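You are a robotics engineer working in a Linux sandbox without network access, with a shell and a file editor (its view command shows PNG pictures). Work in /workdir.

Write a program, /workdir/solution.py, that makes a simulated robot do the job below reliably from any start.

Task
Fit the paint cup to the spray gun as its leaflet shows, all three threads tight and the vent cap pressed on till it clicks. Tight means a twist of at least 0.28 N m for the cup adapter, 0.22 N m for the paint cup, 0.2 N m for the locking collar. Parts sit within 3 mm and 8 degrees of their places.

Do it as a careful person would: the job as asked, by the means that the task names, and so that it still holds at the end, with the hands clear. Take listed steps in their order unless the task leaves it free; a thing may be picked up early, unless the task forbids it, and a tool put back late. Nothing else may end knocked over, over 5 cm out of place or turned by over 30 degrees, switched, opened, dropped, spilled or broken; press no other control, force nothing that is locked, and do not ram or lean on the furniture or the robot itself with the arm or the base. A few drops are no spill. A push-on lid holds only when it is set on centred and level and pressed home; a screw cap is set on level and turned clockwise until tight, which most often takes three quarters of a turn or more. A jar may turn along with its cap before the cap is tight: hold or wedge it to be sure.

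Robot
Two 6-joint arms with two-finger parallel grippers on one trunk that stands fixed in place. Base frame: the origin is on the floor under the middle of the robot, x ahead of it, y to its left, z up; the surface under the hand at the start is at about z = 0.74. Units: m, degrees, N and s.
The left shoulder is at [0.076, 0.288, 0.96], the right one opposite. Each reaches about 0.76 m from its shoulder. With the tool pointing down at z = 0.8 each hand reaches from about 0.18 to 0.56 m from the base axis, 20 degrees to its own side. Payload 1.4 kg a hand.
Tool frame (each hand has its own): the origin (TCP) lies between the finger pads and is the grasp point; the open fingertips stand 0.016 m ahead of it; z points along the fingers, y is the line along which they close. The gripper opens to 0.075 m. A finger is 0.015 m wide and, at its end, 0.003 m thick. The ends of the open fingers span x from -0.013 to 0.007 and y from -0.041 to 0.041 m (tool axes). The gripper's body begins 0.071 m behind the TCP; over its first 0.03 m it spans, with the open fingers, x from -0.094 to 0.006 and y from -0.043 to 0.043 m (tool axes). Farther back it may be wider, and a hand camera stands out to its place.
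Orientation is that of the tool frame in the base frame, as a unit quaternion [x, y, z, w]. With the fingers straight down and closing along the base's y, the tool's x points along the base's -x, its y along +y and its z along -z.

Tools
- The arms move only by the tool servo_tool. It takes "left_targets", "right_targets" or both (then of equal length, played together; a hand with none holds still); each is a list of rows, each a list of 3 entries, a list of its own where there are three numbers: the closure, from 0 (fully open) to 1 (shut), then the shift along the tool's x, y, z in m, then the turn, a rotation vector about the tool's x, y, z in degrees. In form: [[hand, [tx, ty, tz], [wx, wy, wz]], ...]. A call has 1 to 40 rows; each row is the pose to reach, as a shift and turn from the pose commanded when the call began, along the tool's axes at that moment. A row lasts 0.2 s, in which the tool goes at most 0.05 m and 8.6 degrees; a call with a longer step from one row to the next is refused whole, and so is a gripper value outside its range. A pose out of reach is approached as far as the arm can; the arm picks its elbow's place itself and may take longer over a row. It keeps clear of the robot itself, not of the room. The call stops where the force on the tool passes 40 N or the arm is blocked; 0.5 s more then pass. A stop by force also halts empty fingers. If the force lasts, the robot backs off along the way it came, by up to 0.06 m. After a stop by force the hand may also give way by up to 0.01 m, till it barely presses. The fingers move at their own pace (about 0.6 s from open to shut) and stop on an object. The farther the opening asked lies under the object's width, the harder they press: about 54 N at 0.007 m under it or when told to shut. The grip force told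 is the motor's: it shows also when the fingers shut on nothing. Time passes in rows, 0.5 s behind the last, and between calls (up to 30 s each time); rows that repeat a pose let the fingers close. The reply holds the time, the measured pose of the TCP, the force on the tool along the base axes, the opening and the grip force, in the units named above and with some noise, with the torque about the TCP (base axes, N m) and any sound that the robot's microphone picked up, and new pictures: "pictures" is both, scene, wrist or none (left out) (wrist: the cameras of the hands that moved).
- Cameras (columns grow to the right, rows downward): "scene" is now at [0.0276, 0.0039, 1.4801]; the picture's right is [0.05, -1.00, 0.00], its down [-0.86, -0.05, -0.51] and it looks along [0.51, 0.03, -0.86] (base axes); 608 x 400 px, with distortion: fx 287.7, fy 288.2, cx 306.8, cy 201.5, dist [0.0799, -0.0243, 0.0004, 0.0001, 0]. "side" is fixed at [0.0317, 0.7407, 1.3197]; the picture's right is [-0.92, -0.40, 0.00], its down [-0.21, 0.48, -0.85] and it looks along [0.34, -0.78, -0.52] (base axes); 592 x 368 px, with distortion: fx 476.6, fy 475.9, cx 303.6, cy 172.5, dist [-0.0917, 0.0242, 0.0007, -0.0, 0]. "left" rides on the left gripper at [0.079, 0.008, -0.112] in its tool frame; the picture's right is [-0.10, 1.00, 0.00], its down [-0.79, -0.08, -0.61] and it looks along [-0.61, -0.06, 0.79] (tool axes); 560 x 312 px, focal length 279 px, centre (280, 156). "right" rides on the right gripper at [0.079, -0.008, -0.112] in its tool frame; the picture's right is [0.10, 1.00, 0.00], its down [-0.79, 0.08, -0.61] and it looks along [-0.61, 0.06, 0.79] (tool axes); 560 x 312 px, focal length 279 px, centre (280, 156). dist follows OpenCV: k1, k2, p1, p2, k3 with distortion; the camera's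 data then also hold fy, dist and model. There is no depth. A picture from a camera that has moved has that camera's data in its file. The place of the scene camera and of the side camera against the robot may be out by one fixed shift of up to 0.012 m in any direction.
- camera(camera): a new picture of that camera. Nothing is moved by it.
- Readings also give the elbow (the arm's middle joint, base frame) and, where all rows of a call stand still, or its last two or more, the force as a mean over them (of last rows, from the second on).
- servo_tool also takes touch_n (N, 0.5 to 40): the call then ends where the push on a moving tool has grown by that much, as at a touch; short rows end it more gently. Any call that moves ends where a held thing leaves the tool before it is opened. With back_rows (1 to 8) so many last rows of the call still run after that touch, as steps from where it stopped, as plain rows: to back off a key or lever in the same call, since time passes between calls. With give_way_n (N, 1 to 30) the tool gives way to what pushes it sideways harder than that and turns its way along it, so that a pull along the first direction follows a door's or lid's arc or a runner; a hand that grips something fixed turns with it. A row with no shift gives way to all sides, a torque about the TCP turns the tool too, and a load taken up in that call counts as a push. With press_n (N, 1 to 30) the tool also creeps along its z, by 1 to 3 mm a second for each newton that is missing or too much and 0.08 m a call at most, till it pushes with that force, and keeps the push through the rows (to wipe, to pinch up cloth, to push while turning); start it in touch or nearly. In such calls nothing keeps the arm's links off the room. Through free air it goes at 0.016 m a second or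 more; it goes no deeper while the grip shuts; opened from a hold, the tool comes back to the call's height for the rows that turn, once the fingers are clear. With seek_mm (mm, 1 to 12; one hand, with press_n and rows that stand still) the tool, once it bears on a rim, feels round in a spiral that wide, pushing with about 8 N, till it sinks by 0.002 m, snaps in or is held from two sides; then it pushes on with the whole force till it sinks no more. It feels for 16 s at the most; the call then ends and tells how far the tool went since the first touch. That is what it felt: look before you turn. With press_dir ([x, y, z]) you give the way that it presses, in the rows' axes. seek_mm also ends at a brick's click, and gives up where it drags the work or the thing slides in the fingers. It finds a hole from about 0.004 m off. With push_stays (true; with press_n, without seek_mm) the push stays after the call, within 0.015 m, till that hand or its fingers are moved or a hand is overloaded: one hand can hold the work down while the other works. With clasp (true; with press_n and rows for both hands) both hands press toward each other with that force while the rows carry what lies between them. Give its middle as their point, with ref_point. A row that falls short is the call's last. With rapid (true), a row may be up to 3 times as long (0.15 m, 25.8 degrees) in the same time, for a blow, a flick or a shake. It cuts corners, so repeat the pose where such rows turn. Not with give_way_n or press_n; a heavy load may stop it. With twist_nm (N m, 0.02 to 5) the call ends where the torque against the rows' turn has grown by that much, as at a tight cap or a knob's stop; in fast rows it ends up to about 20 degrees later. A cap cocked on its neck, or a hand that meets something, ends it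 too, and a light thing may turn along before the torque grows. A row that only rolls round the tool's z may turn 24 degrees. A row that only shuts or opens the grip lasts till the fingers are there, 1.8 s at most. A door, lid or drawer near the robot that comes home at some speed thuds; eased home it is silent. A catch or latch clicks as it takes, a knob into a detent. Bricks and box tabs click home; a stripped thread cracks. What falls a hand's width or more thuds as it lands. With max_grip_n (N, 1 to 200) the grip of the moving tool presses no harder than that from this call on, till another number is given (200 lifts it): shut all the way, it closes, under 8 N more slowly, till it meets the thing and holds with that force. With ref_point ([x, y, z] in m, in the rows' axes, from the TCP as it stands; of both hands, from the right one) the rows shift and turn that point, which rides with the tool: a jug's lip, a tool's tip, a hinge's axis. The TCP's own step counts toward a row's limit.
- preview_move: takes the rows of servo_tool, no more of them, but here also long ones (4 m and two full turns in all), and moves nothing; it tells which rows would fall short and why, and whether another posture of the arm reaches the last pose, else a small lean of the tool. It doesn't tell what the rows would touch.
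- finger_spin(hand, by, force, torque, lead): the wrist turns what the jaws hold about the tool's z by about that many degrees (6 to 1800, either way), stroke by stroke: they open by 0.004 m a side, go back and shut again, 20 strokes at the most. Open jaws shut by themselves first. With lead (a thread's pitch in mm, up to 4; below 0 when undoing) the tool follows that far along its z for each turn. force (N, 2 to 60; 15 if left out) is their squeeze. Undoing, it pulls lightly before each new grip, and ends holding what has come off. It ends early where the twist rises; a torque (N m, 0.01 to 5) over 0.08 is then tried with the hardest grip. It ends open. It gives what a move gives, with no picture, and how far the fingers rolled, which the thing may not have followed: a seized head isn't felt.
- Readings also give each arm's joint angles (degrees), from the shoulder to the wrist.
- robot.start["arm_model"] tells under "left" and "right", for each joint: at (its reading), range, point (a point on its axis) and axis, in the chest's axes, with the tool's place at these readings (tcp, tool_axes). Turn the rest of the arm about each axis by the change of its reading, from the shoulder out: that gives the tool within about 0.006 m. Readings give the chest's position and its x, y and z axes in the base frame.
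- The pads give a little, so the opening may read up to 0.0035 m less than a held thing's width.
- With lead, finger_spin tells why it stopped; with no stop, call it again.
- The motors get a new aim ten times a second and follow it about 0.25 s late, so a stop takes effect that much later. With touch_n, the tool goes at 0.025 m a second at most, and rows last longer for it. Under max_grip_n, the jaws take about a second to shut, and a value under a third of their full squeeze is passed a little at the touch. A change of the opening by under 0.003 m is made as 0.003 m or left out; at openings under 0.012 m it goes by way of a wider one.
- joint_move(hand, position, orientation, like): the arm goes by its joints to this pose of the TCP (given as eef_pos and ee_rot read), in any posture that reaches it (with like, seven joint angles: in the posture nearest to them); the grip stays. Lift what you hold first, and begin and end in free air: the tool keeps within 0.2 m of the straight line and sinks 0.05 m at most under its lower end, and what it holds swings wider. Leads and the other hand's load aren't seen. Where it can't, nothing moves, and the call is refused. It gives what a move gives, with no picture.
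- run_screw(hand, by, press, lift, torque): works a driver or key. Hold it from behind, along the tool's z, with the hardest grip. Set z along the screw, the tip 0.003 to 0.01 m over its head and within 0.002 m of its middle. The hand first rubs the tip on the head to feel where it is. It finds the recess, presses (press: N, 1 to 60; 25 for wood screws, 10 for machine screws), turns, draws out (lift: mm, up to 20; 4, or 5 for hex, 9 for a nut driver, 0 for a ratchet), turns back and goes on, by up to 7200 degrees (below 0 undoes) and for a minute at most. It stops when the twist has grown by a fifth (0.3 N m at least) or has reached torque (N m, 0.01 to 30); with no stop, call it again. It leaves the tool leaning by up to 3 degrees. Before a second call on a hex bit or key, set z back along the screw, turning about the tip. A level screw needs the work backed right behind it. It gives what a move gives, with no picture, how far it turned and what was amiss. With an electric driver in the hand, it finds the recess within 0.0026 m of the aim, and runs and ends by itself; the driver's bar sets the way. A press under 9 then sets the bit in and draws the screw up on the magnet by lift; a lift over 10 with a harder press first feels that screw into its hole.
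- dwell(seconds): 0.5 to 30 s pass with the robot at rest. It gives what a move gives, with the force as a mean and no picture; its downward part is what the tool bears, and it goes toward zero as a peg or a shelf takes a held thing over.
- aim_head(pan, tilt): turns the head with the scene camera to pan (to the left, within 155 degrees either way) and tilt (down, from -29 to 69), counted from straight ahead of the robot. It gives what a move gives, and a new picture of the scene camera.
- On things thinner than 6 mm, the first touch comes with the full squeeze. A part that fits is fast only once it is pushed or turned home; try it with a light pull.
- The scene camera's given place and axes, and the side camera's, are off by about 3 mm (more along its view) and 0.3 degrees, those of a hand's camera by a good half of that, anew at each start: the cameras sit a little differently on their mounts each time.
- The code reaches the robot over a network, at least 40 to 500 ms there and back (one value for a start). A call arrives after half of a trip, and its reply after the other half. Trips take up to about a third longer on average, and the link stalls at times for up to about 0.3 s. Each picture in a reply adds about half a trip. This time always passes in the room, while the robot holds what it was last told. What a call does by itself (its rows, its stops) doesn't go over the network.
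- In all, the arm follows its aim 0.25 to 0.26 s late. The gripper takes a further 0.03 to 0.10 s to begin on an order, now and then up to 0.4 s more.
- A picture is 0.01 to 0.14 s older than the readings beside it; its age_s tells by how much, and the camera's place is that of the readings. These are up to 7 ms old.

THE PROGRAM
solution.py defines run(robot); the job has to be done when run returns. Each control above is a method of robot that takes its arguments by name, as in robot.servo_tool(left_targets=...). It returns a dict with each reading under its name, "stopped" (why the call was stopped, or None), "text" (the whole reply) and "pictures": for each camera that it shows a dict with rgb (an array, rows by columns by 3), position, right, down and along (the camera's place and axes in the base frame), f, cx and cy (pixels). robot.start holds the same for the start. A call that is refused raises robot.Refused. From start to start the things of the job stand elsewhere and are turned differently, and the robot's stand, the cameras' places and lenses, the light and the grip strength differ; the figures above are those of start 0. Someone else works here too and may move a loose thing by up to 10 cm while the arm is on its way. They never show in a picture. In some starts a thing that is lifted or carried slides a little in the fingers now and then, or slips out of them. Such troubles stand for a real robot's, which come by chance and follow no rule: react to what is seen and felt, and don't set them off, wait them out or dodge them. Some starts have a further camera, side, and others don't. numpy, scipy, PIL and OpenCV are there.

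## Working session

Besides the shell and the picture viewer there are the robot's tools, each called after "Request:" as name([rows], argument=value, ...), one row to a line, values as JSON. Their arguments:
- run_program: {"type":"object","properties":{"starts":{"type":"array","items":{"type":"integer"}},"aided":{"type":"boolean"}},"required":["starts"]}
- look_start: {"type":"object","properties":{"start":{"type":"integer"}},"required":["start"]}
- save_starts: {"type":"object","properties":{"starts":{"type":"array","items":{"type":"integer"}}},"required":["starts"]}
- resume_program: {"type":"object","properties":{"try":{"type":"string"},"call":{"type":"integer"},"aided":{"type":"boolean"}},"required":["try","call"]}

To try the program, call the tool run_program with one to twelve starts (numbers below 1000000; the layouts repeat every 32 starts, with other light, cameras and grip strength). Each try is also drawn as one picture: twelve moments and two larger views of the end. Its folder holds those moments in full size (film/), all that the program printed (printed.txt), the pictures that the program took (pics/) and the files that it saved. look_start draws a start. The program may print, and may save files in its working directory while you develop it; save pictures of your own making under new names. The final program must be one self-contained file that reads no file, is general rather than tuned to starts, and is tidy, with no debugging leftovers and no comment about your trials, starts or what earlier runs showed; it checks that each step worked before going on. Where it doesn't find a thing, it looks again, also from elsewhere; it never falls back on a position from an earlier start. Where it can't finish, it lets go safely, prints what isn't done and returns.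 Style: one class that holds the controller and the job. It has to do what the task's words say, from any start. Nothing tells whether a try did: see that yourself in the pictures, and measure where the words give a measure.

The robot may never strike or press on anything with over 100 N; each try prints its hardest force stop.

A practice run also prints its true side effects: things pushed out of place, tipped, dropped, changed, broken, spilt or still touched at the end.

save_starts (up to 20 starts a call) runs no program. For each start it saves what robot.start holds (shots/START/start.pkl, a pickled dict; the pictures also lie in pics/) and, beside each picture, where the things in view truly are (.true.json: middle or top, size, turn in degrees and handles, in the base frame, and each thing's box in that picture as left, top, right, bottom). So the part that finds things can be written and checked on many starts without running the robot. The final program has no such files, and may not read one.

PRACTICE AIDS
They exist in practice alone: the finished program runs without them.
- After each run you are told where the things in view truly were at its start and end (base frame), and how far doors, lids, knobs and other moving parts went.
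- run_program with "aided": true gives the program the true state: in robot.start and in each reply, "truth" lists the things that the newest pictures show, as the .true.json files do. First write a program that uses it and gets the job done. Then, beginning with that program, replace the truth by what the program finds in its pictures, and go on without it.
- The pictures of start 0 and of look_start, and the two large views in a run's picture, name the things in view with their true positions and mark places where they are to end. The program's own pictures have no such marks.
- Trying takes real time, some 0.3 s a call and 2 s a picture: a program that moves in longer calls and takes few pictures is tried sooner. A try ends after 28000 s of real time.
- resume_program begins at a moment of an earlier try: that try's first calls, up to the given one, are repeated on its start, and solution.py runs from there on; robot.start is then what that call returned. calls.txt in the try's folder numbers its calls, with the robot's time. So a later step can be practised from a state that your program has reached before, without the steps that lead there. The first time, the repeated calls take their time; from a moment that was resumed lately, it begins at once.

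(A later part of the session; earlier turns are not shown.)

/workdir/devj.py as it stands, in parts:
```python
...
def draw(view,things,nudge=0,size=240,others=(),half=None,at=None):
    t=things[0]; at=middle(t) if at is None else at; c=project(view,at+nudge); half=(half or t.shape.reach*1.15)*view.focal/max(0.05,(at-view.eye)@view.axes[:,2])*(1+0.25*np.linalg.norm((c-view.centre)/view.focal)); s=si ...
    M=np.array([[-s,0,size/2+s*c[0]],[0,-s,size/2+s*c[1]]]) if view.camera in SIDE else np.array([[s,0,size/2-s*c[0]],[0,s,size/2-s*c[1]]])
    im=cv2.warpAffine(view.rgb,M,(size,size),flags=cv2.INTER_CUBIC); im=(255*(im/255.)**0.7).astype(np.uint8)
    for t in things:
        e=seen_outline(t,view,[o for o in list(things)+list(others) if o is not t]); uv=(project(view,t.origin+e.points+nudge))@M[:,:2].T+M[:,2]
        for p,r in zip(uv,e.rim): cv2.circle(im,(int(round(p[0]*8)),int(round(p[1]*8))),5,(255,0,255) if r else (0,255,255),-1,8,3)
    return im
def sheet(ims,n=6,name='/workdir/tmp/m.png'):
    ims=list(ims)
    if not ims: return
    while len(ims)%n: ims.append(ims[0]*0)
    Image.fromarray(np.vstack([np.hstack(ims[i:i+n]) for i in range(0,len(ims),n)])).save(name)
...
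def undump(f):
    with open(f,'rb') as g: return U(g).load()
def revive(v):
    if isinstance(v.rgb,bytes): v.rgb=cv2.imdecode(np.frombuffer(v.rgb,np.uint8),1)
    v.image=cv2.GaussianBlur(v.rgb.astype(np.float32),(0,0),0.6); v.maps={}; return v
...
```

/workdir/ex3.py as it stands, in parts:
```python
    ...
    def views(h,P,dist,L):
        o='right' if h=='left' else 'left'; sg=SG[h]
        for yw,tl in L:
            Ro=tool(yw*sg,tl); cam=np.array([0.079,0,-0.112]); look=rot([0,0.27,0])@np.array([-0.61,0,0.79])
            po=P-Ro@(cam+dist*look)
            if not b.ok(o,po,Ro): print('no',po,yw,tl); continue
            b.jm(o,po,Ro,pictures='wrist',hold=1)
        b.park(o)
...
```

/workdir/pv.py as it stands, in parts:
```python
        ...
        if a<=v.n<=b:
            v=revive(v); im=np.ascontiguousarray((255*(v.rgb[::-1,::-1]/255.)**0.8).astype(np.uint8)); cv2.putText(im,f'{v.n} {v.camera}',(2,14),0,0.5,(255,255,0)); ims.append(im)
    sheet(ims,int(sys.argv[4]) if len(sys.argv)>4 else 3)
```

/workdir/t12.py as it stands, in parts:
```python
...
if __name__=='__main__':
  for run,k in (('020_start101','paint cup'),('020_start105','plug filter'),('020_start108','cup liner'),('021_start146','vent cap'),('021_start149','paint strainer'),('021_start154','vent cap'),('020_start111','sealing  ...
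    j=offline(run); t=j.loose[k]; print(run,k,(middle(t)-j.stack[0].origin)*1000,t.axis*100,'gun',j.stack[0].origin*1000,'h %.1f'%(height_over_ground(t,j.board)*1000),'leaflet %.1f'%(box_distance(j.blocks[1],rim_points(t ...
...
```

```bash
cd /workdir; cat vis.py
```

```text
from geo import *

# ---------------------------------------------------------------- turned parts and their outlines
CELL = 0.00025


def solid(profile, colour):
    """A solid of revolution from its (radius, height) corners in mm, listed anticlockwise."""
    corners = np.array(profile, float) / 1000
    low, high, radius = corners[:, 1].min(), corners[:, 1].max(), corners[:, 0].max()
    steps = np.roll(corners, -1, axis=0) - corners
    r, z = np.meshgrid(np.arange(0, radius + 0.02, CELL), np.arange(low - 0.02, high + 0.02, CELL), indexing="ij")
    field, inside = np.full(r.shape, 1.0), np.zeros(r.shape, bool)
    for (r0, z0), (dr, dz) in zip(corners, steps):
        if r0 == 0 and dr == 0:
            continue
        t = np.clip(((r - r0) * dr + (z - z0) * dz) / (dr * dr + dz * dz), 0, 1)
        field = np.minimum(field, np.hypot(r - r0 - t * dr, z - z0 - t * dz))
        if dz:
            inside ^= ((z0 > z) != (z0 + dz > z)) & (r < r0 + (z - z0) * dr / dz)
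    return Record(corners=corners, steps=steps, normals=unit(steps[:, ::-1] * [1, -1]), low=low, high=high,
                  radius=radius, middle=(low + high) / 2, reach=np.hypot(radius, (high - low) / 2),
                  field=np.where(inside, -field, field).astype(np.float32), samples={}, colour=colour,
                  two_way=np.allclose(*(sorted(map(tuple, np.c_[corners[:, 0], z].round(5)))
                                        for z in (corners[:, 1], low + high - corners[:, 1]))))


def body(shape, origin, axis=UP):
    return Record(shape=shape, origin=np.array(origin, float), axis=np.array(axis, float))


def middle(thing):
    return thing.origin + thing.shape.middle * thing.axis


def distance(thing, points):
    """Signed distance of points from a body's surface."""
    shape, offset = thing.shape, points - thing.origin
    z = offset @ thing.axis
    i = np.sqrt(np.maximum(np.einsum("...i,...i", offset, offset) - z * z, 0)) / CELL
    j = (z - shape.low + 0.02) / CELL
    ic, jc = np.minimum(i, shape.field.shape[0] - 1), np.clip(j, 0, shape.field.shape[1] - 1)
    return shape.field[(ic + 0.5).astype(int), (jc + 0.5).astype(int)] + np.hypot(i - ic, j - jc) * CELL


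def hidden(points, rays, thing, count=40):
    """Which rays, leaving the points, pass through the body."""
    offset = middle(thing) - points
    along = np.einsum("ni,ni->n", offset, rays)
    half = np.sqrt(np.maximum(thing.shape.reach ** 2 - np.einsum("ni,ni->n", offset, offset) + along ** 2, 0))
    near = np.flatnonzero((half > 0) & (along + half > 0))
    result = np.zeros(len(points), bool)
    if len(near):
        t = np.linspace(np.maximum(along - half, 0.0005)[near], (along + half)[near], count, axis=1)
        result[near] = distance(thing, points[near, None] + t[..., None] * rays[near, None]).min(1) < -0.00022
    return result


def outline_samples(shape, spacing):
    """Rows of (corner, share of the next side, angle or nan for a side's own limb)."""
    if spacing not in shape.samples:
        rows = []
        for i, ((r, _), step) in enumerate(zip(shape.corners, shape.steps)):
            if r > 0:
                n = max(10, int(2 * np.pi * r / spacing))
                rows += [(i, 0, (k + 0.5) * 2 * np.pi / n, 0) for k in range(n)]
            if shape.normals[i, 0] > 0.1:
                n = int(np.linalg.norm(step) / spacing + 0.3)
                rows += [(i, (k + 0.5) / n, 0, side) for k in range(n) for side in (-1, 1)]
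        shape.samples[spacing] = np.array(rows).T
    return shape.samples[spacing]


def outline(thing, eye, spacing):
    """The edges of a body that an eye sees, in the body's own axes (u, v, axis)."""
    shape, frame = thing.shape, np.array([*across(thing.axis), thing.axis])
    eye = frame @ (eye - thing.origin)
    out, bearing = np.hypot(*eye[:2]) + 1e-9, np.arctan2(eye[1], eye[0])
    index, share, angle, side = outline_samples(shape, spacing)
    index = index.astype(int)
    r, z = (shape.corners[index] + share[:, None] * shape.steps[index]).T
    after, before = shape.normals[index], shape.normals[index - 1]
    limb = side != 0
    cos = (after[:, 0] * r - after[:, 1] * (eye[2] - z)) / (np.maximum(after[:, 0], 0.01) * out)
    angle = np.where(limb, side * np.arccos(np.clip(cos, -1, 1)), angle)
    facing = [n[:, 0] * (out * np.cos(angle) - r) + n[:, 1] * (eye[2] - z) > 0 for n in (before, after)]
    convex = before[:, 0] * after[:, 1] - before[:, 1] * after[:, 0] > 0
    crease = facing[0] & facing[1] & ~limb
    keep = np.where(limb, np.abs(cos) < 1, crease | (convex & (facing[0] | facing[1])))
    radial = np.c_[np.cos(angle + bearing), np.sin(angle + bearing), np.zeros(len(r))]
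    points = radial * r[:, None] + z[:, None] * UP
    keep[keep] = ~hidden(points[keep], unit(eye - points[keep]), body(shape, np.zeros(3)))
    tangent = np.where(limb[:, None], radial * -after[:, 1:] + after[:, :1] * UP, np.cross(UP, radial))
    mean = np.where(limb[:, None], after, after + before)
    normal = radial * mean[:, :1] + mean[:, 1:] * UP
    points, tangent, normal = points[keep], tangent[keep], unit(normal[keep])
    beside = points + 0.001 * normal
    rim = ~crease[keep] & ~hidden(beside, unit(beside - eye), body(shape, np.zeros(3)), 24)
    return Record(points=points @ frame, tangent=tangent @ frame, normal=normal @ frame, rim=rim,
                  crease=crease[keep], index=index[keep], share=share[keep], radial=radial[keep] @ frame)


def hand_distance(points, width):
    """Rough signed distance of points, in tool axes, from the two fingers and their rail."""
    x, y, z = points[..., 0], np.abs(points[..., 1]) - width / 2, points[..., 2]
    finger = np.maximum.reduce([-y, y - finger_thickness(z), z - 0.016, x - 0.007, 0.7 * (finger_back(z) - x),
                                -0.085 - z])
    rail = np.maximum.reduce([z + 0.06, -0.09 - z, x - 0.008, -0.1 - x, y + width / 2 - 0.062])
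    return np.minimum(finger, rail)


def behind_hand(points, eye, hand):
    """Which points a hand (place, axes, opening) hides from the eye."""
    place, axes, width = hand
    points, eye = (points - place) @ axes, (eye - place) @ axes
    result = np.zeros(len(points), bool)
    for level in width / 2 + np.array([0, 0.003, 0.008, 0.014, 0.02]):
        for side in (-1, 1):
            t = (side * (level + 1e-5) - points[:, 1]) / (eye[1] - points[:, 1] + 1e-9)
            crossing = points + t[:, None] * (eye - points)
            crossing[:, 1] = side * (level + 0.0015)
            result |= (t > 0) & (t < 1) & (hand_distance(crossing, width) < 0.0012)
    for level in (-0.06, -0.085):
        t = (level - points[:, 2]) / (eye[2] - points[:, 2] + 1e-9)
        result |= (t > 0) & (t < 1) & (hand_distance(points + t[:, None] * (eye - points), width) < 0.002)
    return result


def behind_box(points, eye, block):
    start, way = (points - block.centre) @ block.axes, (eye - points) @ block.axes
    crossings = (np.array([[-1], [1]])[..., None] * (block.half - 0.003) - start) / (way + 1e-12)
    enter, leave = crossings.min(0).max(1), crossings.max(0).min(1)
    return (enter < leave) & (enter > 0) & (enter < 1)


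def in_sight(view, points):
    """Which points show in a view, past the hands and the fixed things."""
    keep = in_picture(view, project(view, points)) & ((points - view.eye) @ view.axes[:, 2] > 0.03)
    for block in view.blocks:
        keep[keep] = ~behind_box(points[keep], view.eye, block)
    for hand in view.hands:
        near = segment_distance(view.eye, points, hand[0] - 0.04 * hand[1][:, 2]) < 0.14
        keep[keep & near] = ~behind_hand(points[keep & near], view.eye, hand)
    return keep


def project(view, points):
    local = (points - view.eye) @ view.axes
    return local[..., :2] / np.maximum(local[..., 2:], 0.01) * view.focal + view.centre


def in_picture(view, pixels, margin=3):
    height, width = view.rgb.shape[:2]
    return ((pixels > margin) & (pixels < [width - 1 - margin, height - 1 - margin])).all(-1)


def sample(image, pixels):
    """The image's values at an array of pixel places, rows by columns by 2."""
    return cv2.remap(image, pixels.astype(np.float32), None, cv2.INTER_LINEAR, borderMode=cv2.BORDER_REPLICATE)


def seen_outline(thing, view, others=(), pixels=3.0):
    """The part of a body's outline that shows in a view, past the hands and other bodies."""
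    metres = pixels * np.linalg.norm(middle(thing) - view.eye) / view.focal
    edge = outline(thing, view.eye, 0.001 * 1.5 ** round(np.log(metres / 0.001) / np.log(1.5)))
    points = thing.origin + edge.points
    keep, edge.whole = in_sight(view, points), len(points)
    for other in others:
        keep[keep] = ~hidden(points[keep], unit(view.eye - points[keep]), other, 24)
    for name, value in vars(edge).items():
        if name != "whole":
            setattr(edge, name, value[keep])
    return edge


def edge_map(view):
    """Per pixel, how clear an edge it is, as a vector at twice the edge normal's angle."""
    if "edges" not in view.maps:
        mixed = view.image @ np.float32([[1 / 3, 0.87, -0.5], [1 / 3, -0.87, -0.5], [1 / 3, 0, 1]])
        dx, dy = (cv2.Sobel(mixed, -1, *order, scale=1 / 8) for order in ((1, 0), (0, 1)))
        xx, yy, xy = (dx * dx).sum(2), (dy * dy).sum(2), (dx * dy).sum(2)
        strength = np.sqrt(xx + yy) + 1e-6
        crest = (strength / cv2.dilate(strength, np.ones((3, 3)))) ** 2
        clear = crest * strength / (strength + 0.03 * cv2.blur(mixed[..., 0], (5, 5)) + 1.5)
        view.maps["edges"] = np.dstack([xx - yy, 2 * xy]) * (clear / strength ** 2)[..., None]
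    return view.maps["edges"]


def colour_map(view, colour):
    """Per pixel, from 0 to 1, how well it suits a colour: ranges of hue, saturation and brightness."""
    if colour not in view.maps:
        hue, saturation, value = cv2.split(cv2.cvtColor(view.image / np.float32(255), cv2.COLOR_RGB2HSV))
        saturation = saturation * value / (value + 0.03)
        suits = np.ones_like(hue)
        for level, (low, high), soft in zip(((hue + 60) % 360 - 60, saturation, value), colour, (6, 0.12, 0.1)):
            suits *= np.clip(0.5 + np.minimum(level - low, high - level) / soft, 0, 1)
        view.maps[colour] = suits
    return view.maps[colour]


def response(thing, view, others, radius):
    """How well a body's outline and colour suit the picture, for each shift of up to so many pixels."""
    edge = seen_outline(thing, view, others)
    if len(edge.points) < 4:
        return np.zeros((2 * radius + 1,) * 2, np.float32), 0, edge.whole
    pixels, normals, _ = outline_pixels(view, thing.origin + edge.points, edge)
    low = np.floor(pixels.min(0)).astype(int) - 3
    size = np.ceil(pixels.max(0)).astype(int) + 4 - low
    stencil = np.zeros((size[1], size[0], 3), np.float32)
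    marks = [(pixels, 0, normals[:, 0] ** 2 - normals[:, 1] ** 2), (pixels, 1, 2 * normals.prod(1)),
             (pixels - 1.5 * normals, 2, 0.2 + 0.2 * edge.rim), (pixels + 2 * normals, 2, -0.3 * edge.rim)]
    even = 1 / (np.exp(8 * (normals @ normals.T - 1)).sum(1) + 0.03 * len(pixels))
    for places, channel, weights in marks:
        column, row = np.round(places - low).astype(int).T
        np.add.at(stencil, (row, column, channel), weights * even / even.mean())
    cut = np.float32([[1, 0, radius - low[0]], [0, 1, radius - low[1]]])
    patch = np.dstack([cv2.warpAffine(layer, cut, tuple(size + 2 * radius), flags=cv2.INTER_NEAREST)
                       for layer in (edge_map(view), colour_map(view, thing.shape.colour))])
    return cv2.matchTemplate(patch, stencil, cv2.TM_CCORR), len(pixels), edge.whole


def best_shift(terms, span, everything):
    """The shift, up to a span, that suits the pictures best; a term is bodies, a view and the shift's sign."""
    steps = np.linspace(-span, span, 21)
    shifts = np.column_stack(combinations(steps, steps, steps))
    shifts = shifts[np.linalg.norm(shifts, axis=1) < 1.05 * span]
    total, count = np.zeros(len(shifts)), 10
    for things, view, sign in terms:
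        pivot = middle(things[-1])
        moves = project(view, pivot + sign * shifts) - project(view, pivot)
        radius = int(min(np.abs(moves).max(), 90)) + 2
        found = [response(thing, view, [t for t in everything if t is not thing], radius) for thing in things]
        blur = 0.6 + (0.5 * view.slack + 0.03 * span) * view.focal / np.linalg.norm(pivot - view.eye)
        scores = cv2.GaussianBlur(sum(one[0] for one in found), (0, 0), 0.7)
        scores = cv2.GaussianBlur(cv2.dilate(scores, np.ones((2 * int(blur / 1.5) + 1,) * 2)), (0, 0), blur / 2)
        total += sample(scores, moves[None] + radius)[0]
        count += sum(one[1] for one in found)
    total = total / count - 0.03 * (shifts ** 2).sum(1) / span ** 2
    return shifts[total.argmax()], total.max()


def search(things, views, span, others=()):
    """Shift bodies together, by up to a span, to where they suit all the views best."""
    shift, score = best_shift([(things, view, 1) for view in views], span, [*things, *others])
    for thing in things:
        thing.origin = thing.origin + shift
    return score


def outline_pixels(view, points, edge):
    """An outline in a picture: its pixels, outward normals, and how far a shift of a point moves it along them."""
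    pixels = project(view, points)
    normals = unit((project(view, points + 0.0005 * edge.tangent) - pixels)[:, ::-1] * [1, -1])
    local = (points - view.eye) @ view.axes
    pull = np.c_[normals, -(normals * local[:, :2]).sum(1) / local[:, 2]] @ view.axes.T * (view.focal / local[:, 2:])
    sign = np.where((pull * edge.normal).sum(1) < 0, -1.0, 1.0)[:, None]
    return pixels, normals * sign, pull * sign


def edge_offsets(view, pixels, normals, reach):
    """Look along each normal for a step in the picture: its offset in pixels and how clear it is."""
    pitch = 0.5 if reach <= 4 else 1.0
    offsets = np.arange(-reach - 2 * pitch, reach + 2.1 * pitch, pitch)
    line = pixels[:, None] + offsets[:, None] * normals[:, None]
    sideways = (normals[:, ::-1] * [1, -1])[:, None]
    values = sum(sample(view.image, line + k * sideways) for k in (-1.0, 0.0, 1.0)) / 3
    slope = (values[:, 2:] - values[:, :-2]) / (2 * pitch)
    grey = slope.mean(2)
    strength = np.sqrt(grey ** 2 + 1.5 * ((slope - grey[..., None]) ** 2).sum(2))
    left, mid, right = strength[:, :-2], strength[:, 1:-1], strength[:, 2:]
    clear = mid / (mid + 0.03 * values[:, 2:-2].mean((1, 2))[:, None] + 1.5)
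    merit = clear * ((mid >= left) & (mid > right)) * np.exp(-0.5 * (offsets[2:-2] / (0.6 * reach)) ** 2)
    rows, best = np.arange(len(pixels)), merit.argmax(1)
    left, mid, right = left[rows, best], mid[rows, best], right[rows, best]
    fine = np.clip(0.5 * (right - left) / np.maximum(2 * mid - left - right, 1e-6), -0.5, 0.5)
    return offsets[best + 2] + fine * pitch, clear[rows, best] * (merit[rows, best] > 0)


def group(things, spread=0.01, lean=20.0):
    """Bodies that move as one, with how far (m, degrees) they may be from where they are now."""
    pivot = middle(things[-1])
    return Record(things=things, pivot=pivot, first_pivot=pivot, first_axis=things[0].axis,
                  spread=spread, lean=np.radians(lean), support=0.0, seen=0.0, shares=[])


def displace(things, shift, turn, pivot):
    for thing in things:
        thing.origin, thing.axis = pivot + shift + turn @ (thing.origin - pivot), turn @ thing.axis


def fit(groups, views, reaches=(4, 3, 2, 2), others=(), nudges=0.0):
    """Move the groups until their outlines lie on the pictures' edges; each camera may give a little."""
    first = 5 * len(groups)
    nudges, edges = np.zeros((len(views), 3)) + nudges, {}
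    everything = [thing for one in groups for thing in one.things] + list(others)
    for step, reach in enumerate(reaches):
        normal, pulls = np.zeros((first + nudges.size,) * 2), np.zeros(first + nudges.size)
        for g, one in enumerate(groups):
            u, v = across(one.things[0].axis)
            tally = np.zeros((len(views), 3))
            for k, view in enumerate(views):
                columns = np.r_[5 * g:5 * g + 5, first + 3 * k:first + 3 * k + 3]
                for thing in one.things:
                    key = id(thing), k
                    if step % 2 == 0:
                        rest = [other for other in everything if other is not thing]
                        edges[key] = seen_outline(thing, view, rest, 4.0 if reach > 4 else 2.5), thing.axis
                    edge, axis = edges[key]
                    tally[k, 2] += edge.whole
                    if len(edge.points) < 4:
                        continue
                    points = thing.origin + edge.points @ rot(swing(axis, thing.axis)).T
                    pixels, normals, pull = outline_pixels(view, points + nudges[k], edge)
                    offset, clear = edge_offsets(view, pixels, normals, reach)
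                    weight = 4 * (clear / reach) ** 2 / (1 + (offset / (0.3 * reach)) ** 2) ** 2
                    lever = np.cross(points - one.pivot, pull)
                    slope = np.c_[pull, lever @ u, lever @ v, pull]
                    normal[np.ix_(columns, columns)] += (slope.T * weight) @ slope
                    pulls[columns] += slope.T @ (weight * offset)
                    tally[k, :2] += clear @ np.exp(-offset ** 2), len(offset)
            one.support, one.seen = tally[:, 0].sum() / (tally[:, 1].sum() + 5), tally[:, 1].sum()
            one.shares = tally
            back, own = swing(one.things[0].axis, one.first_axis), np.arange(5 * g, 5 * g + 5)
            prior = np.r_[np.ones(3) * one.spread, one.lean, one.lean] ** -2.0
            normal[own, own] += prior
            pulls[own] += prior * np.r_[one.first_pivot - one.pivot, back @ u, back @ v]
        prior, own = np.repeat([view.slack for view in views], 3) ** -2.0, np.arange(first, len(pulls))
        normal[own, own] += prior
        pulls[own] -= prior * nudges.ravel()
        change = np.linalg.solve(normal, pulls)
        nudges += change[first:].reshape(-1, 3)
        for one, step_of in zip(groups, change[:first].reshape(-1, 5)):
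            displace(one.things, step_of[:3], rot(step_of[3:] @ np.array(across(one.things[0].axis))), one.pivot)
            one.pivot = one.pivot + step_of[:3]
    return nudges


def line_up(held, stack, own, watching, span):
    """Measure a held body against a stack, in its own hand's view and in views from the other hand."""
    everything = [held, *stack]
    shift = best_shift([(stack, own, -1)] + [([held], view, 1) for view in watching], span, everything)[0]
    for thing in stack:
        thing.origin = thing.origin - shift
    for view in watching:
        view.eye, view.slack = view.eye - shift, 0.003
    groups, own.slack = [group(stack, 0.002, 0.7), group([held], 0.002, 6)], 0.0002
    groups[0].first_axis = UP
    for view, nudge in zip([own, *watching], fit(groups, [own, *watching], (3, 2, 2, 1.5, 1.5))):
        view.eye = view.eye - nudge
    return groups
```

```bash
cd /workdir; cat det.py; cat geo.py
```

```text
from parts import *
from slf import *

# ---------------------------------------------------------------- finding things on the table
TABLE_HEIGHT, BOARD_THICKNESS, INLET_OVER_BOARD = 0.74, 0.009, 0.114
BOARD_LOW, BOARD_HIGH = np.array([-0.15, -0.349]), np.array([0.11, 0.351])
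GUN_BOXES = [((-12, -82, 73), (12, 25, 107)), ((-16, 10, 62), (16, 52, 104)), ((-12, -70, 0), (12, 24, 75)),
             ((-17, -75, 0), (17, -38, 30)), ((-42, -95, 0), (42, 60, 6))]
FENCES = [((-999, 550, -999), (999, 999, 999)), ((-999, -999, -999), (999, -550, 999))]
SURE, LIKELY, POSSIBLE = 0.55, 0.38, 0.2
GRID_X, GRID_Y = np.arange(0.1, 0.85, 0.004), np.arange(-0.6, 0.66, 0.004)


def table_grid(height):
    return np.column_stack(combinations(GRID_X, GRID_Y, [height]))


def votes(views, points, layer, sights=None):
    """The mean, over the views that show them, of a picture layer's values at points."""
    total, weight = np.zeros(len(points)), np.full(len(points), 0.7)
    for view, seen in zip(views, sights or [in_sight(view, points) for view in views]):
        column, row = np.clip(np.round(project(view, points[seen])), 0, np.array(view.rgb.shape[1::-1]) - 1).astype(int).T
        nearness = 0.3 / np.maximum(np.linalg.norm(points[seen] - view.eye, axis=1), 0.2)
        total[seen] += nearness * layer(view)[row, column]
        weight[seen] += nearness
    return total / weight


def peaks(points, scores, radius, count):
    """The best separate spots of a map over the table's grid."""
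    scores = cv2.GaussianBlur(scores.reshape(len(GRID_X), -1), (0, 0), 0.5 * radius / 0.004).ravel()
    found, least = [], 0.2 * scores.max()
    while len(found) < count and scores.max() > least:
        found.append(points[scores.argmax()])
        scores[np.linalg.norm(points - found[-1], axis=1) < radius + 0.007] = 0
    return found


def best_views(thing, views, count):
    """The views that show most of a body, and from nearest."""
    around = middle(thing) + 0.7 * thing.shape.reach * np.r_[np.eye(3), -np.eye(3)[:2]]
    worth = np.array([in_sight(view, around).mean() ** 2 / np.linalg.norm(view.eye - around[0]) for view in views])
    return [views[i] for i in np.argsort(-worth)[:count] if worth[i] > 0.4]


def find_inlet(views):
    """The gun's inlet, near the middle of its red body, and how well the pictures bear it out."""
    points, found = table_grid(TABLE_HEIGHT + 0.1), []
    centre = peaks(points, votes(views, points, lambda view: colour_map(view, RED)), 0.04, 1)[0]
    for x, y in zip(*combinations([-0.02, 0, 0.02], [-0.03, -0.01, 0.01, 0.03])):
        things = [body(shape, centre + [x, y, 0.023]) for shape in (BOSS, SPIGOT)]
        near = best_views(things[1], views, 6)
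        found.append((search(things, near, 0.016) if len(near) > 1 else 0.0, things, near))
    _, things, near = max(found, key=lambda one: one[0])
    seen = group(things, 0.003, 0.3)
    fit([seen], near)
    return things[0], seen.support


def find_heading(views, inlet):
    """How the board is turned about the inlet: wood shows inside its rim and not outside."""
    share, headings = np.linspace(0, 1, 30)[:, None], np.radians(np.arange(-180, 180, 0.4))
    corners, contrast = np.array([[0, 0], [0, 1], [1, 1], [1, 0]]), 0
    rim = np.vstack([a + share * (b - a) for a, b in zip(corners, np.roll(corners, 1, axis=0))])
    for margin in (0.002, -0.002, 0.006, -0.006):
        flat = BOARD_LOW + margin + rim * (BOARD_HIGH - BOARD_LOW - 2 * margin)
        points = inlet.origin + np.c_[flat, np.full(len(flat), -INLET_OVER_BOARD)] @ about(2, -headings)
        wood = votes(views, points.reshape(-1, 3), lambda view: colour_map(view, WOOD))
        contrast = contrast + np.sign(margin) * wood.reshape(len(headings), -1).mean(1)
    return headings[contrast.argmax()]


def find_leaflet(points, foot):
    """A slab for the leaflet that leans behind the board, from the keypoints on it."""
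    x, y, z = (points - foot).T
    points = points[(x > 0.12) & (x < 0.36) & (np.abs(y) < 0.4) & (z > 0.01) & (z < 0.3)] - foot
    terms, plane = np.c_[np.ones(len(points)), points[:, 1:]], np.array([0.14, 0.0, 0.5])
    ends = np.array([-0.4, 0.4])
    if len(points) > 25:
        plane[0] += np.median(points[:, 0] - terms @ plane)
        for scale in np.geomspace(0.02, 0.003, 8):
            weight = 1 / (1 + ((points[:, 0] - terms @ plane) / scale) ** 2)
            plane = np.linalg.lstsq(terms * weight[:, None], points[:, 0] * weight, rcond=None)[0]
        ends = np.percentile(points[weight > 0.3, 1], [98, 2]) + [-0.42, 0.42]
    normal, sideways = unit(np.r_[1, -plane[1:]]), unit(np.array([plane[1], 1, 0]))
    return box((0, ends[0], -0.02), (0.05, ends[1], 0.3), foot + [plane[0], 0, 0],
               np.c_[normal, sideways, np.cross(normal, sideways)])


def rim_points(thing):
    """Points round a body's outer corners."""
    corners = thing.shape.corners[(thing.shape.normals[:, 0] > -0.5) & (thing.shape.corners[:, 0] > 0)]
    index, angle = combinations(np.arange(len(corners)), np.linspace(0, 2 * np.pi, 12, endpoint=False))
    local = np.c_[corners[index, :1] * np.c_[np.cos(angle), np.sin(angle)], corners[index, 1]]
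    return thing.origin + local @ np.array([*across(thing.axis), thing.axis])


def height_over_ground(thing, board):
    """How far a body is over the board or, beside that, over the table."""
    local = (rim_points(thing) - board.centre) @ board.axes
    beside = (np.abs(local[:, :2]) > board.half[:2] - 0.001).any(1)
    return (local[:, 2] - board.half[2] + BOARD_THICKNESS * beside).min()


def posed(shape, place, axis, board=None):
    """A body with its middle at a place; with a board, let down onto that or onto the table."""
    thing = body(shape, place - shape.middle * axis, axis)
    if board:
        thing.origin[2] -= height_over_ground(thing, board)
    return thing


def afloat(thing, board, tolerance):
    return 10 * max(0, abs(height_over_ground(thing, board)) - tolerance) if board else 0


def cone(axis, degrees, count):
    u, v = across(axis)
    return [rot(np.radians(degrees) * (np.cos(a) * u + np.sin(a) * v)) @ axis
            for a in np.linspace(0, 2 * np.pi, count, endpoint=False)]


def tilted(shape, *tilts):
    """Axes all round at these tilts, the closer together the bigger the part."""
    return [axis for tilt in tilts if tilt <= 90 or not shape.two_way
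            for axis in cone(UP, tilt, 1 + int((8 + shape.reach / 0.0025) * np.sin(np.radians(tilt))))]


def try_axes(shape, place, axes, views, span, board, others):
    """Bodies near a place with each of these axes, the one that suits the views best first."""
    found = [posed(shape, place, axis, board) for axis in axes]
    for thing in found:
        thing.score = search([thing], views, span, others) - afloat(thing, board, 0.006)
    return sorted(found, key=lambda thing: -thing.score)


def rating(thing, views, others):
    found = [response(thing, view, others, 1) for view in views]
    return sum(one[0].max() for one in found) / (sum(0.85 * one[1] + 0.15 * one[2] for one in found) + 10)


def settle_on(thing, views, board, others):
    """Refine a roughly placed body, and rate how well it suits the views."""
    for degrees in (0, 16, 9, 5):
        axes = cone(thing.axis, degrees, 6 if degrees else 1)
        near = try_axes(thing.shape, middle(thing), axes, views, 0.006, board, others)[0]
        thing = near if not degrees or near.score > thing.score else thing
    fit([group([thing], 0.003, 8)], views, (3, 2, 2, 1.5), others)
    overlap = max((-distance(other, rim_points(thing)).min() for other in others), default=0)
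    thing.score = (rating(thing, views, others) - afloat(thing, board, 0.004) - 100 * max(0, overlap - 0.002)
                   + 0.015 * (thing.axis[2] - 1))
    return thing


def tinted(view, colour):
    """Per pixel, how much of a colour shows there on something that is not a plain surface."""
    if "busy" not in view.maps:
        grey, patch = np.log(cv2.GaussianBlur(view.image.mean(2), (0, 0), 1.0) + 15), np.ones((11, 11))
        view.maps["busy"] = np.clip((cv2.dilate(grey, patch) - cv2.erode(grey, patch) - 0.06) / 0.15, 0, 1)
    return np.log1p(20 * cv2.dilate(cv2.blur(colour_map(view, colour) * view.maps["busy"], (3, 3)), np.ones((3, 3))))


def likely_spots(shape, views, blocks, others):
    """Free places on the table, those with most of a part's colour first."""
    board = blocks[0]
    points = table_grid(board.centre[2] + board.half[2] + 0.004)
    beside = (np.abs((points - board.centre) @ board.axes) - board.half)[:, :2].max(1)
    room = np.minimum.reduce([box_distance(block, points) for block in blocks[1:]] + [
        np.linalg.norm((points - middle(other))[:, :2], axis=1) - 0.8 * other.shape.radius for other in others])
    free = (beside < 0.14) & (room > 0.6 * min(shape.radius, shape.middle))
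    points[:, 2] += 0.8 * shape.middle - 0.004 - BOARD_THICKNESS * np.clip(0.5 + beside / 0.03, 0, 1)
    scores = np.zeros(len(points))
    scores[free] = votes(views, points[free], lambda view: tinted(view, shape.colour)) * (1 - 2 * np.maximum(beside[free], 0))
    return peaks(points, scores, shape.radius, 70)


def find_part(shape, spots, views, board, others):
    """The best pose for a part near one of the spots: standing, leaning, lying or upside down; or None."""
    found, fallen = [], tilted(shape, 62, 90, 180)
    for axes, some in ((tilted(shape, 0, 18, 34, 120, 150) + fallen, spots[:1]), ([UP], spots[1:]),
                       (cone(UP, 24, 5), spots[1:40]), (fallen, spots[1:8]), (fallen, spots[8:30])):
        tried = []
        for spot in some:
            near = best_views(posed(shape, spot, UP), views, 3)
            ranked = try_axes(shape, spot, axes if len(near) > 1 else [], near, 0.007 + 0.5 * shape.reach, board, others)
            for low, high in ((0.7, 2), (-0.7, 0.7), (-2, -0.7)):
                tried += [thing for thing in ranked if low < thing.axis[2] <= high][:2]
        for thing in sorted(tried, key=lambda thing: -thing.score)[:5]:
            near = best_views(thing, views, 5)
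            found += [settle_on(thing, near, board, others)] if len(near) > 1 else []
        if any(thing.score > SURE for thing in found):
            break
    return max(found, key=lambda thing: thing.score, default=None)
import re
from contextlib import suppress
from types import SimpleNamespace as Record

import cv2
import numpy as np
from scipy.spatial.transform import Rotation

UP = np.array([0.0, 0.0, 1.0])
SIDE = {"left": 1, "right": -1}
OTHER = {"left": "right", "right": "left"}
OPEN = 0.075
JOINTS = [0, 1, 3, 4, 5, 6]
JOINT_LOW = np.radians([-148, -88, 2, -88, 2, -118])
JOINT_HIGH = np.radians([173, 118, 175, 88, 178, 118])
SHOULDER_OUT, UPPER_ARM, FOREARM, WRIST = 0.02, 0.264, np.array([0.245, 0.0, 0.06]), 0.074
TCP_FROM_WRIST = np.array([0.044, 0.0, 0.1663])
LEVEL_TOOL = np.array([[0.0, 0.0, 1.0], [0.0, 1.0, 0.0], [-1.0, 0.0, 0.0]])


# ---------------------------------------------------------------- geometry

def unit(v):
    return v / (np.linalg.norm(v, axis=-1, keepdims=True) + 1e-12)


def across(axis):
    """Two unit vectors at right angles to the axis and to each other."""
    u = unit(np.cross([0.0, 1.0, 0.0] if abs(axis[1]) < 0.9 else [1.0, 0.0, 0.0], axis))
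    return u, np.cross(axis, u)


def rot(vector):
    return Rotation.from_rotvec(vector).as_matrix()


def log(matrix):
    return Rotation.from_matrix(matrix).as_rotvec()


def swing(a, b):
    """The rotation vector that takes direction a to direction b the shortest way."""
    normal = np.cross(a, b)
    return unit(normal) * np.arctan2(np.linalg.norm(normal), a @ b)


def degrees_between(a, b):
    return np.degrees(np.linalg.norm(swing(a, b)) if a @ b > -0.9999 else np.pi)


def about(index, angle):
    """Rotation matrices about one of the base axes, for any array of angles."""
    cos, sin = np.cos(angle), np.sin(angle)
    matrix = np.zeros(np.shape(angle) + (3, 3))
    i, j = (index + 1) % 3, (index + 2) % 3
    matrix[..., index, index] = 1
    matrix[..., i, i], matrix[..., i, j], matrix[..., j, i], matrix[..., j, j] = cos, -sin, sin, cos
    return matrix


def pointing(yaw, tilt, roll=0.0):
    """Tool axes with the fingers tilted from straight down toward a heading (degrees)."""
    yaw, tilt, roll = np.radians(np.broadcast_arrays(yaw, tilt, roll))
    return about(2, yaw) @ about(1, np.pi - tilt) @ about(2, roll)


def combinations(*values):
    return [grid.ravel() for grid in np.meshgrid(*values, indexing="ij")]


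def box(low, high, origin=np.zeros(3), axes=np.eye(3)):
    low, high = np.array(low), np.array(high)
    return Record(centre=origin + axes @ (low + high) / 2, half=(high - low) / 2, axes=axes)


def box_distance(block, points):
    beyond = np.abs((points - block.centre) @ block.axes) - block.half
    return np.linalg.norm(np.maximum(beyond, 0), axis=-1) + np.minimum(beyond.max(-1), 0)


def segment_distance(a, b, points):
    share = np.clip(((points - a) * (b - a)).sum(-1) / ((b - a) ** 2).sum(-1), 0, 1)
    return np.linalg.norm(points - a - share[..., None] * (b - a), axis=-1)


# ---------------------------------------------------------------- the arms

def arm_base(side):
    return np.array([0.06, 0.3 * side, 0.96])


def forward(side, q):
    """TCP, tool axes, joint places and joint axes for joint angles (any batch)."""
    yaw = about(2, -side * q[..., 0])
    upper = yaw @ about(1, q[..., 1])
    fore = upper @ about(1, q[..., 2] - np.pi / 2)
    wrist = fore @ about(1, q[..., 3])
    bent = wrist @ about(2, side * (q[..., 4] - np.pi / 2))
    axes = bent @ about(0, -side * q[..., 5]) @ LEVEL_TOOL
    shoulder = arm_base(side) + SHOULDER_OUT * yaw[..., 0]
    elbow = shoulder + UPPER_ARM * upper[..., 2]
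    knuckle = elbow + fore @ FOREARM
    centre = knuckle + WRIST * wrist[..., 0]
    places = np.stack([arm_base(side) + 0 * elbow, shoulder, elbow, knuckle, centre, centre], -2)
    hinges = np.stack([-side * yaw[..., 2], yaw[..., 1], yaw[..., 1], yaw[..., 1], side * wrist[..., 2],
                       -side * bent[..., 0]], -2)
    return centre + axes @ TCP_FROM_WRIST, axes, places, hinges


def inverse(side, place, axes):
    """Joint angles for tool poses (any batch); beyond the arm's length the elbow reads zero."""
    centre = place - axes @ TCP_FROM_WRIST - arm_base(side)
    yaw = np.arctan2(centre[..., 1], centre[..., 0])
    local = about(2, -yaw) @ axes @ LEVEL_TOOL.T
    pitch = np.arctan2(-local[..., 2, 0], local[..., 0, 0])
    bend = np.arcsin(np.clip(local[..., 1, 0], -1, 1))
    roll = np.arctan2(-local[..., 1, 2], local[..., 1, 1])
    out = np.hypot(centre[..., 0], centre[..., 1]) - SHOULDER_OUT - WRIST * np.cos(pitch)
    height = centre[..., 2] + WRIST * np.sin(pitch)
    length, crook = np.linalg.norm(FOREARM), np.arctan2(FOREARM[2], FOREARM[0])
    cos = (out ** 2 + height ** 2 - UPPER_ARM ** 2 - length ** 2) / (2 * UPPER_ARM * length)
    fold = np.arccos(np.clip(cos, -1, 1))
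    lean = np.arctan2(out, height) - np.arctan2(length * np.sin(fold), UPPER_ARM + length * np.cos(fold))
    elbow = np.where(cos < 1, fold + crook, 0.0)
    return np.stack([-side * yaw, lean, elbow, pitch - lean - elbow + np.pi / 2, np.pi / 2 + side * bend,
                     -side * roll], -1)


def finger_back(z):
    return np.interp(z, [-0.053, -0.038, -0.025, -0.003, 0.016], [-0.095, -0.06, -0.04, -0.02, -0.007])


def finger_thickness(z):
    return np.interp(z, [-0.05, -0.018, 0.0, 0.016], [0.024, 0.009, 0.005, 0.003])


def make_hand_balls():
    """Balls that cover a hand: rows of x, y, z, radius in tool axes, and the share of the opening added to y."""
    rows = []
    for z in (0.0145, 0.0105, 0.006, 0.001, -0.005, -0.012, -0.02, -0.029, -0.039, -0.05):
        radius = finger_thickness(z) / 2
        front, back = (0.005 if z > 0.012 else 0.007) - radius, finger_back(z) + radius
        for x in np.linspace(back, front, 2 + int((front - back) / (2.6 * radius))):
            rows += [(x, side * radius, z, radius, side / 2) for side in (-1, 1)]
    for x in np.linspace(-0.088, -0.004, 5):
        rows += [(x, y, -0.074, 0.015, 0) for y in np.linspace(-0.049, 0.049, 5)]
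    rows += [(x, 0, -0.12, 0.009, 0) for x in (0.0, 0.02, 0.04, 0.06)] + [(0.082, 0, -0.118, 0.024, 0)]
    rows += [(-0.044, 0, z, 0.035, 0) for z in (-0.105, -0.135, -0.166)]
    return np.array(rows)


HAND_BALLS = make_hand_balls()
LINK_SHARES = np.array([[0, 0, 0, 1, 1, 0], [0, 0, 0, 1, 0, 0], [0, 0, 1, 4, 0, 0], [0, 0, 2, 3, 0, 0],
                        [0, 0, 3, 2, 0, 0], [0, 0, 4, 1, 0, 0], [0, 0, 1, 0, 0, 0]], float)
BALL_RADII = np.r_[HAND_BALLS[:, 3], np.full(len(LINK_SHARES), 0.045)]
FINGERTIPS = np.r_[HAND_BALLS[:, 2] > 0, np.zeros(len(LINK_SHARES), bool)]


def hand_balls(width):
    return HAND_BALLS[:, :3] + np.multiply.outer(width, np.outer(HAND_BALLS[:, 4], [0, 1, 0]))


def arm_balls(side, q, width):
    """Centres of the balls that cover a hand and its forearm."""
    place, axes, joints, _ = forward(side, q)
    hand = place[..., None, :] + hand_balls(width) @ np.swapaxes(axes, -1, -2)
    return np.concatenate([hand, LINK_SHARES / LINK_SHARES.sum(1, keepdims=True) @ joints], -2)
```

```bash
cd /workdir; cat pv.py t11.py t12.py; ls runs/023_start12/; python - <<'E'
from devj import *
vs=undump('runs/023_start12/views.pkl')
ims=[]
for v in vs:
    if 851<=v.n<=930:
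        revive(v); t=v.loose.get('cup liner')
        if t is None: continue
        ims.append(draw(v,[t],size=250,half=0.055)); cv2.putText(ims[-1],f'{v.n} {v.camera}',(2,12),0,0.42,(255,255,0))
sheet(ims,6)
E
```

```text
# pv.py run n1,n2.. name : raw crops with truth centre marks
from devj import *
import sys
def load(run): return undump(f'runs/{run}/views.pkl')
def crop(v,at,half,size=260,things=()):
    v=revive(copy.copy(v)); t=list(things) or [body(BOSS,at+9)]
    return draw(v,t,size=size,at=at,half=half)
if __name__=='__main__':
    vs=load(sys.argv[1]); a,b=int(sys.argv[2]),int(sys.argv[3]); ims=[]
    for v in vs:
        if a<=v.n<=b:
            v=revive(v); im=np.ascontiguousarray((255*(v.rgb[::-1,::-1]/255.)**0.8).astype(np.uint8)); cv2.putText(im,f'{v.n} {v.camera}',(2,14),0,0.5,(255,255,0)); ims.append(im)
    sheet(ims,int(sys.argv[4]) if len(sys.argv)>4 else 3)
from d7 import *
from tools import load
class R:
    def __init__(s): s.start=load(0)
def offline(run):
    vs,inlet,blocks,ref,T,e=scene(run); j=SprayGunJob(R()); j.errors=e; j.note=lambda *a:None
    pts=undump(f'runs/{run}/points.pkl') if os.path.exists(f'runs/{run}/points.pkl') else calibrate(vs)[1]
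    j.map_room(inlet,0.0,pts); j.loose=dict(ref)
    for k,t in j.loose.items():
        if T[k]['tilt']==0: j.loose[k]=posed(t.shape,middle(t),UP,j.board)
    return j
def chain(j,k):
    s=short(k)[:3]
    try:
        for _ in range(4):
            N=[]; j.note=lambda *a:N.append(a); g=j.plan_grip(k,True); s+=f" {g.hand[0]}{g.way.pitch[0]}{'' if g.radius==PARTS[k].grips.radius[0] else '*'}{'t' if g.play<0.01 else ''}c{N[0][3]:.0f}/{N[0][2]:.0f}"
            if g.goal is None: break
            j.loose[k]=g.goal; s+='>U' if g.goal.axis[2]>0.5 else '>L'
    except NoWay as e: s+=' NOWAY'
    return s
if __name__=='__main__':
  for run in [r for r in RUNS if len(sys.argv)<3 or str(int(r[9:])%32) in sys.argv[2:]][int(sys.argv[1])::2]:
    j=offline(run); out=[]; t0=time.time()
    late=[]
    for k,kit in PARTS.items():
        c=j.grip_costs(kit.grips,j.grounded(j.loose[k]),PICK_PLAY,j.obstacles_at(k)); c0=j.grip_costs(kit.grips,j.grounded(j.loose[k]),PICK_PLAY,j.obstacles(but=k))
        if c.min()>2: late.append(f'{short(k)}:{c.min():.1f}/{c0.min():.1f}')
    for k in PARTS:
        s=chain(j,k)
        if PARTS[k].twist: p=j.plan_turning(k); s+=f' [{p.hand[0]}{p.pitch}/{p.arc:.0f}]'
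        del j.loose[k]; j.stack.append(j.seat(k)); out.append(s)
    print(run[9:],int(run[9:])%32,late,'|'.join(out),'%.0fs'%(time.time()-t0),flush=True)
from t11 import *
def why(j,k,things,thing=None):
    grips=PARTS[k].grips; thing=thing or j.grounded(j.loose[k]); row,bearing=combinations(np.arange(len(grips)),np.arange(0,360,5.))
    places,axes=poses_round(thing,bearing,grips.pitch[row],grips.level[row]); lean=np.degrees(np.arcsin(np.abs(axes[:,2,1])))
    for hand in SIDE:
        q=j.solve(hand,places,axes); sl=j.slack(hand,q); i=np.flatnonzero((sl>0)&(axes[:,2,2]<0)&(lean<70))
        if not len(i): print('   ',hand,'unreachable'); continue
        for play in (0.02,0.008):
            balls=j.balls(hand,q[i],np.minimum(2*grips.radius[row[i]]+play,OPEN)); gaps=j.room_distance(balls,things)-BALL_RADII
            tips,rest=gaps[:,FINGERTIPS].min(1),gaps[:,~FINGERTIPS].min(1); m=np.minimum(tips+0.0035,rest); b=m.argmax(); w=gaps[b].argmin()
            print('   ',hand,play,len(i),'ok',((tips>0.0005)&(rest>0.004)).sum(),'best tips %.1f rest %.1f'%(tips[b]*1000,rest[b]*1000),'pitch',grips.pitch[row[i[b]]],'contact %.1f'%(grips.contact[row[i[b]]]*1000),'lean %.0f slack %.0f'%(lean[i[b]],sl[i[b]]),'z',axes[i[b]][:,2]*100,'ball',w,(balls[b,w]-j.stack[0].origin)*1000)
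if __name__=='__main__':
  for run,k in (('020_start101','paint cup'),('020_start105','plug filter'),('020_start108','cup liner'),('021_start146','vent cap'),('021_start149','paint strainer'),('021_start154','vent cap'),('020_start111','sealing ring'),('021_start157','cup lid')):
    j=offline(run); t=j.loose[k]; print(run,k,(middle(t)-j.stack[0].origin)*1000,t.axis*100,'gun',j.stack[0].origin*1000,'h %.1f'%(height_over_ground(t,j.board)*1000),'leaflet %.1f'%(box_distance(j.blocks[1],rim_points(t)).min()*1000))
    why(j,k,j.obstacles(but=k))
calls.pkl
calls.txt
cp1061.pkl
cp1115.pkl
cp133.pkl
cp600.pkl
cp675.pkl
cp74.pkl
cp850.pkl
cp978.pkl
film
film.png
log.txt
pics
printed.txt
sheet0.png
sheet1.png
sheet2.png
sheet3.png
solution.py
views.pkl
```

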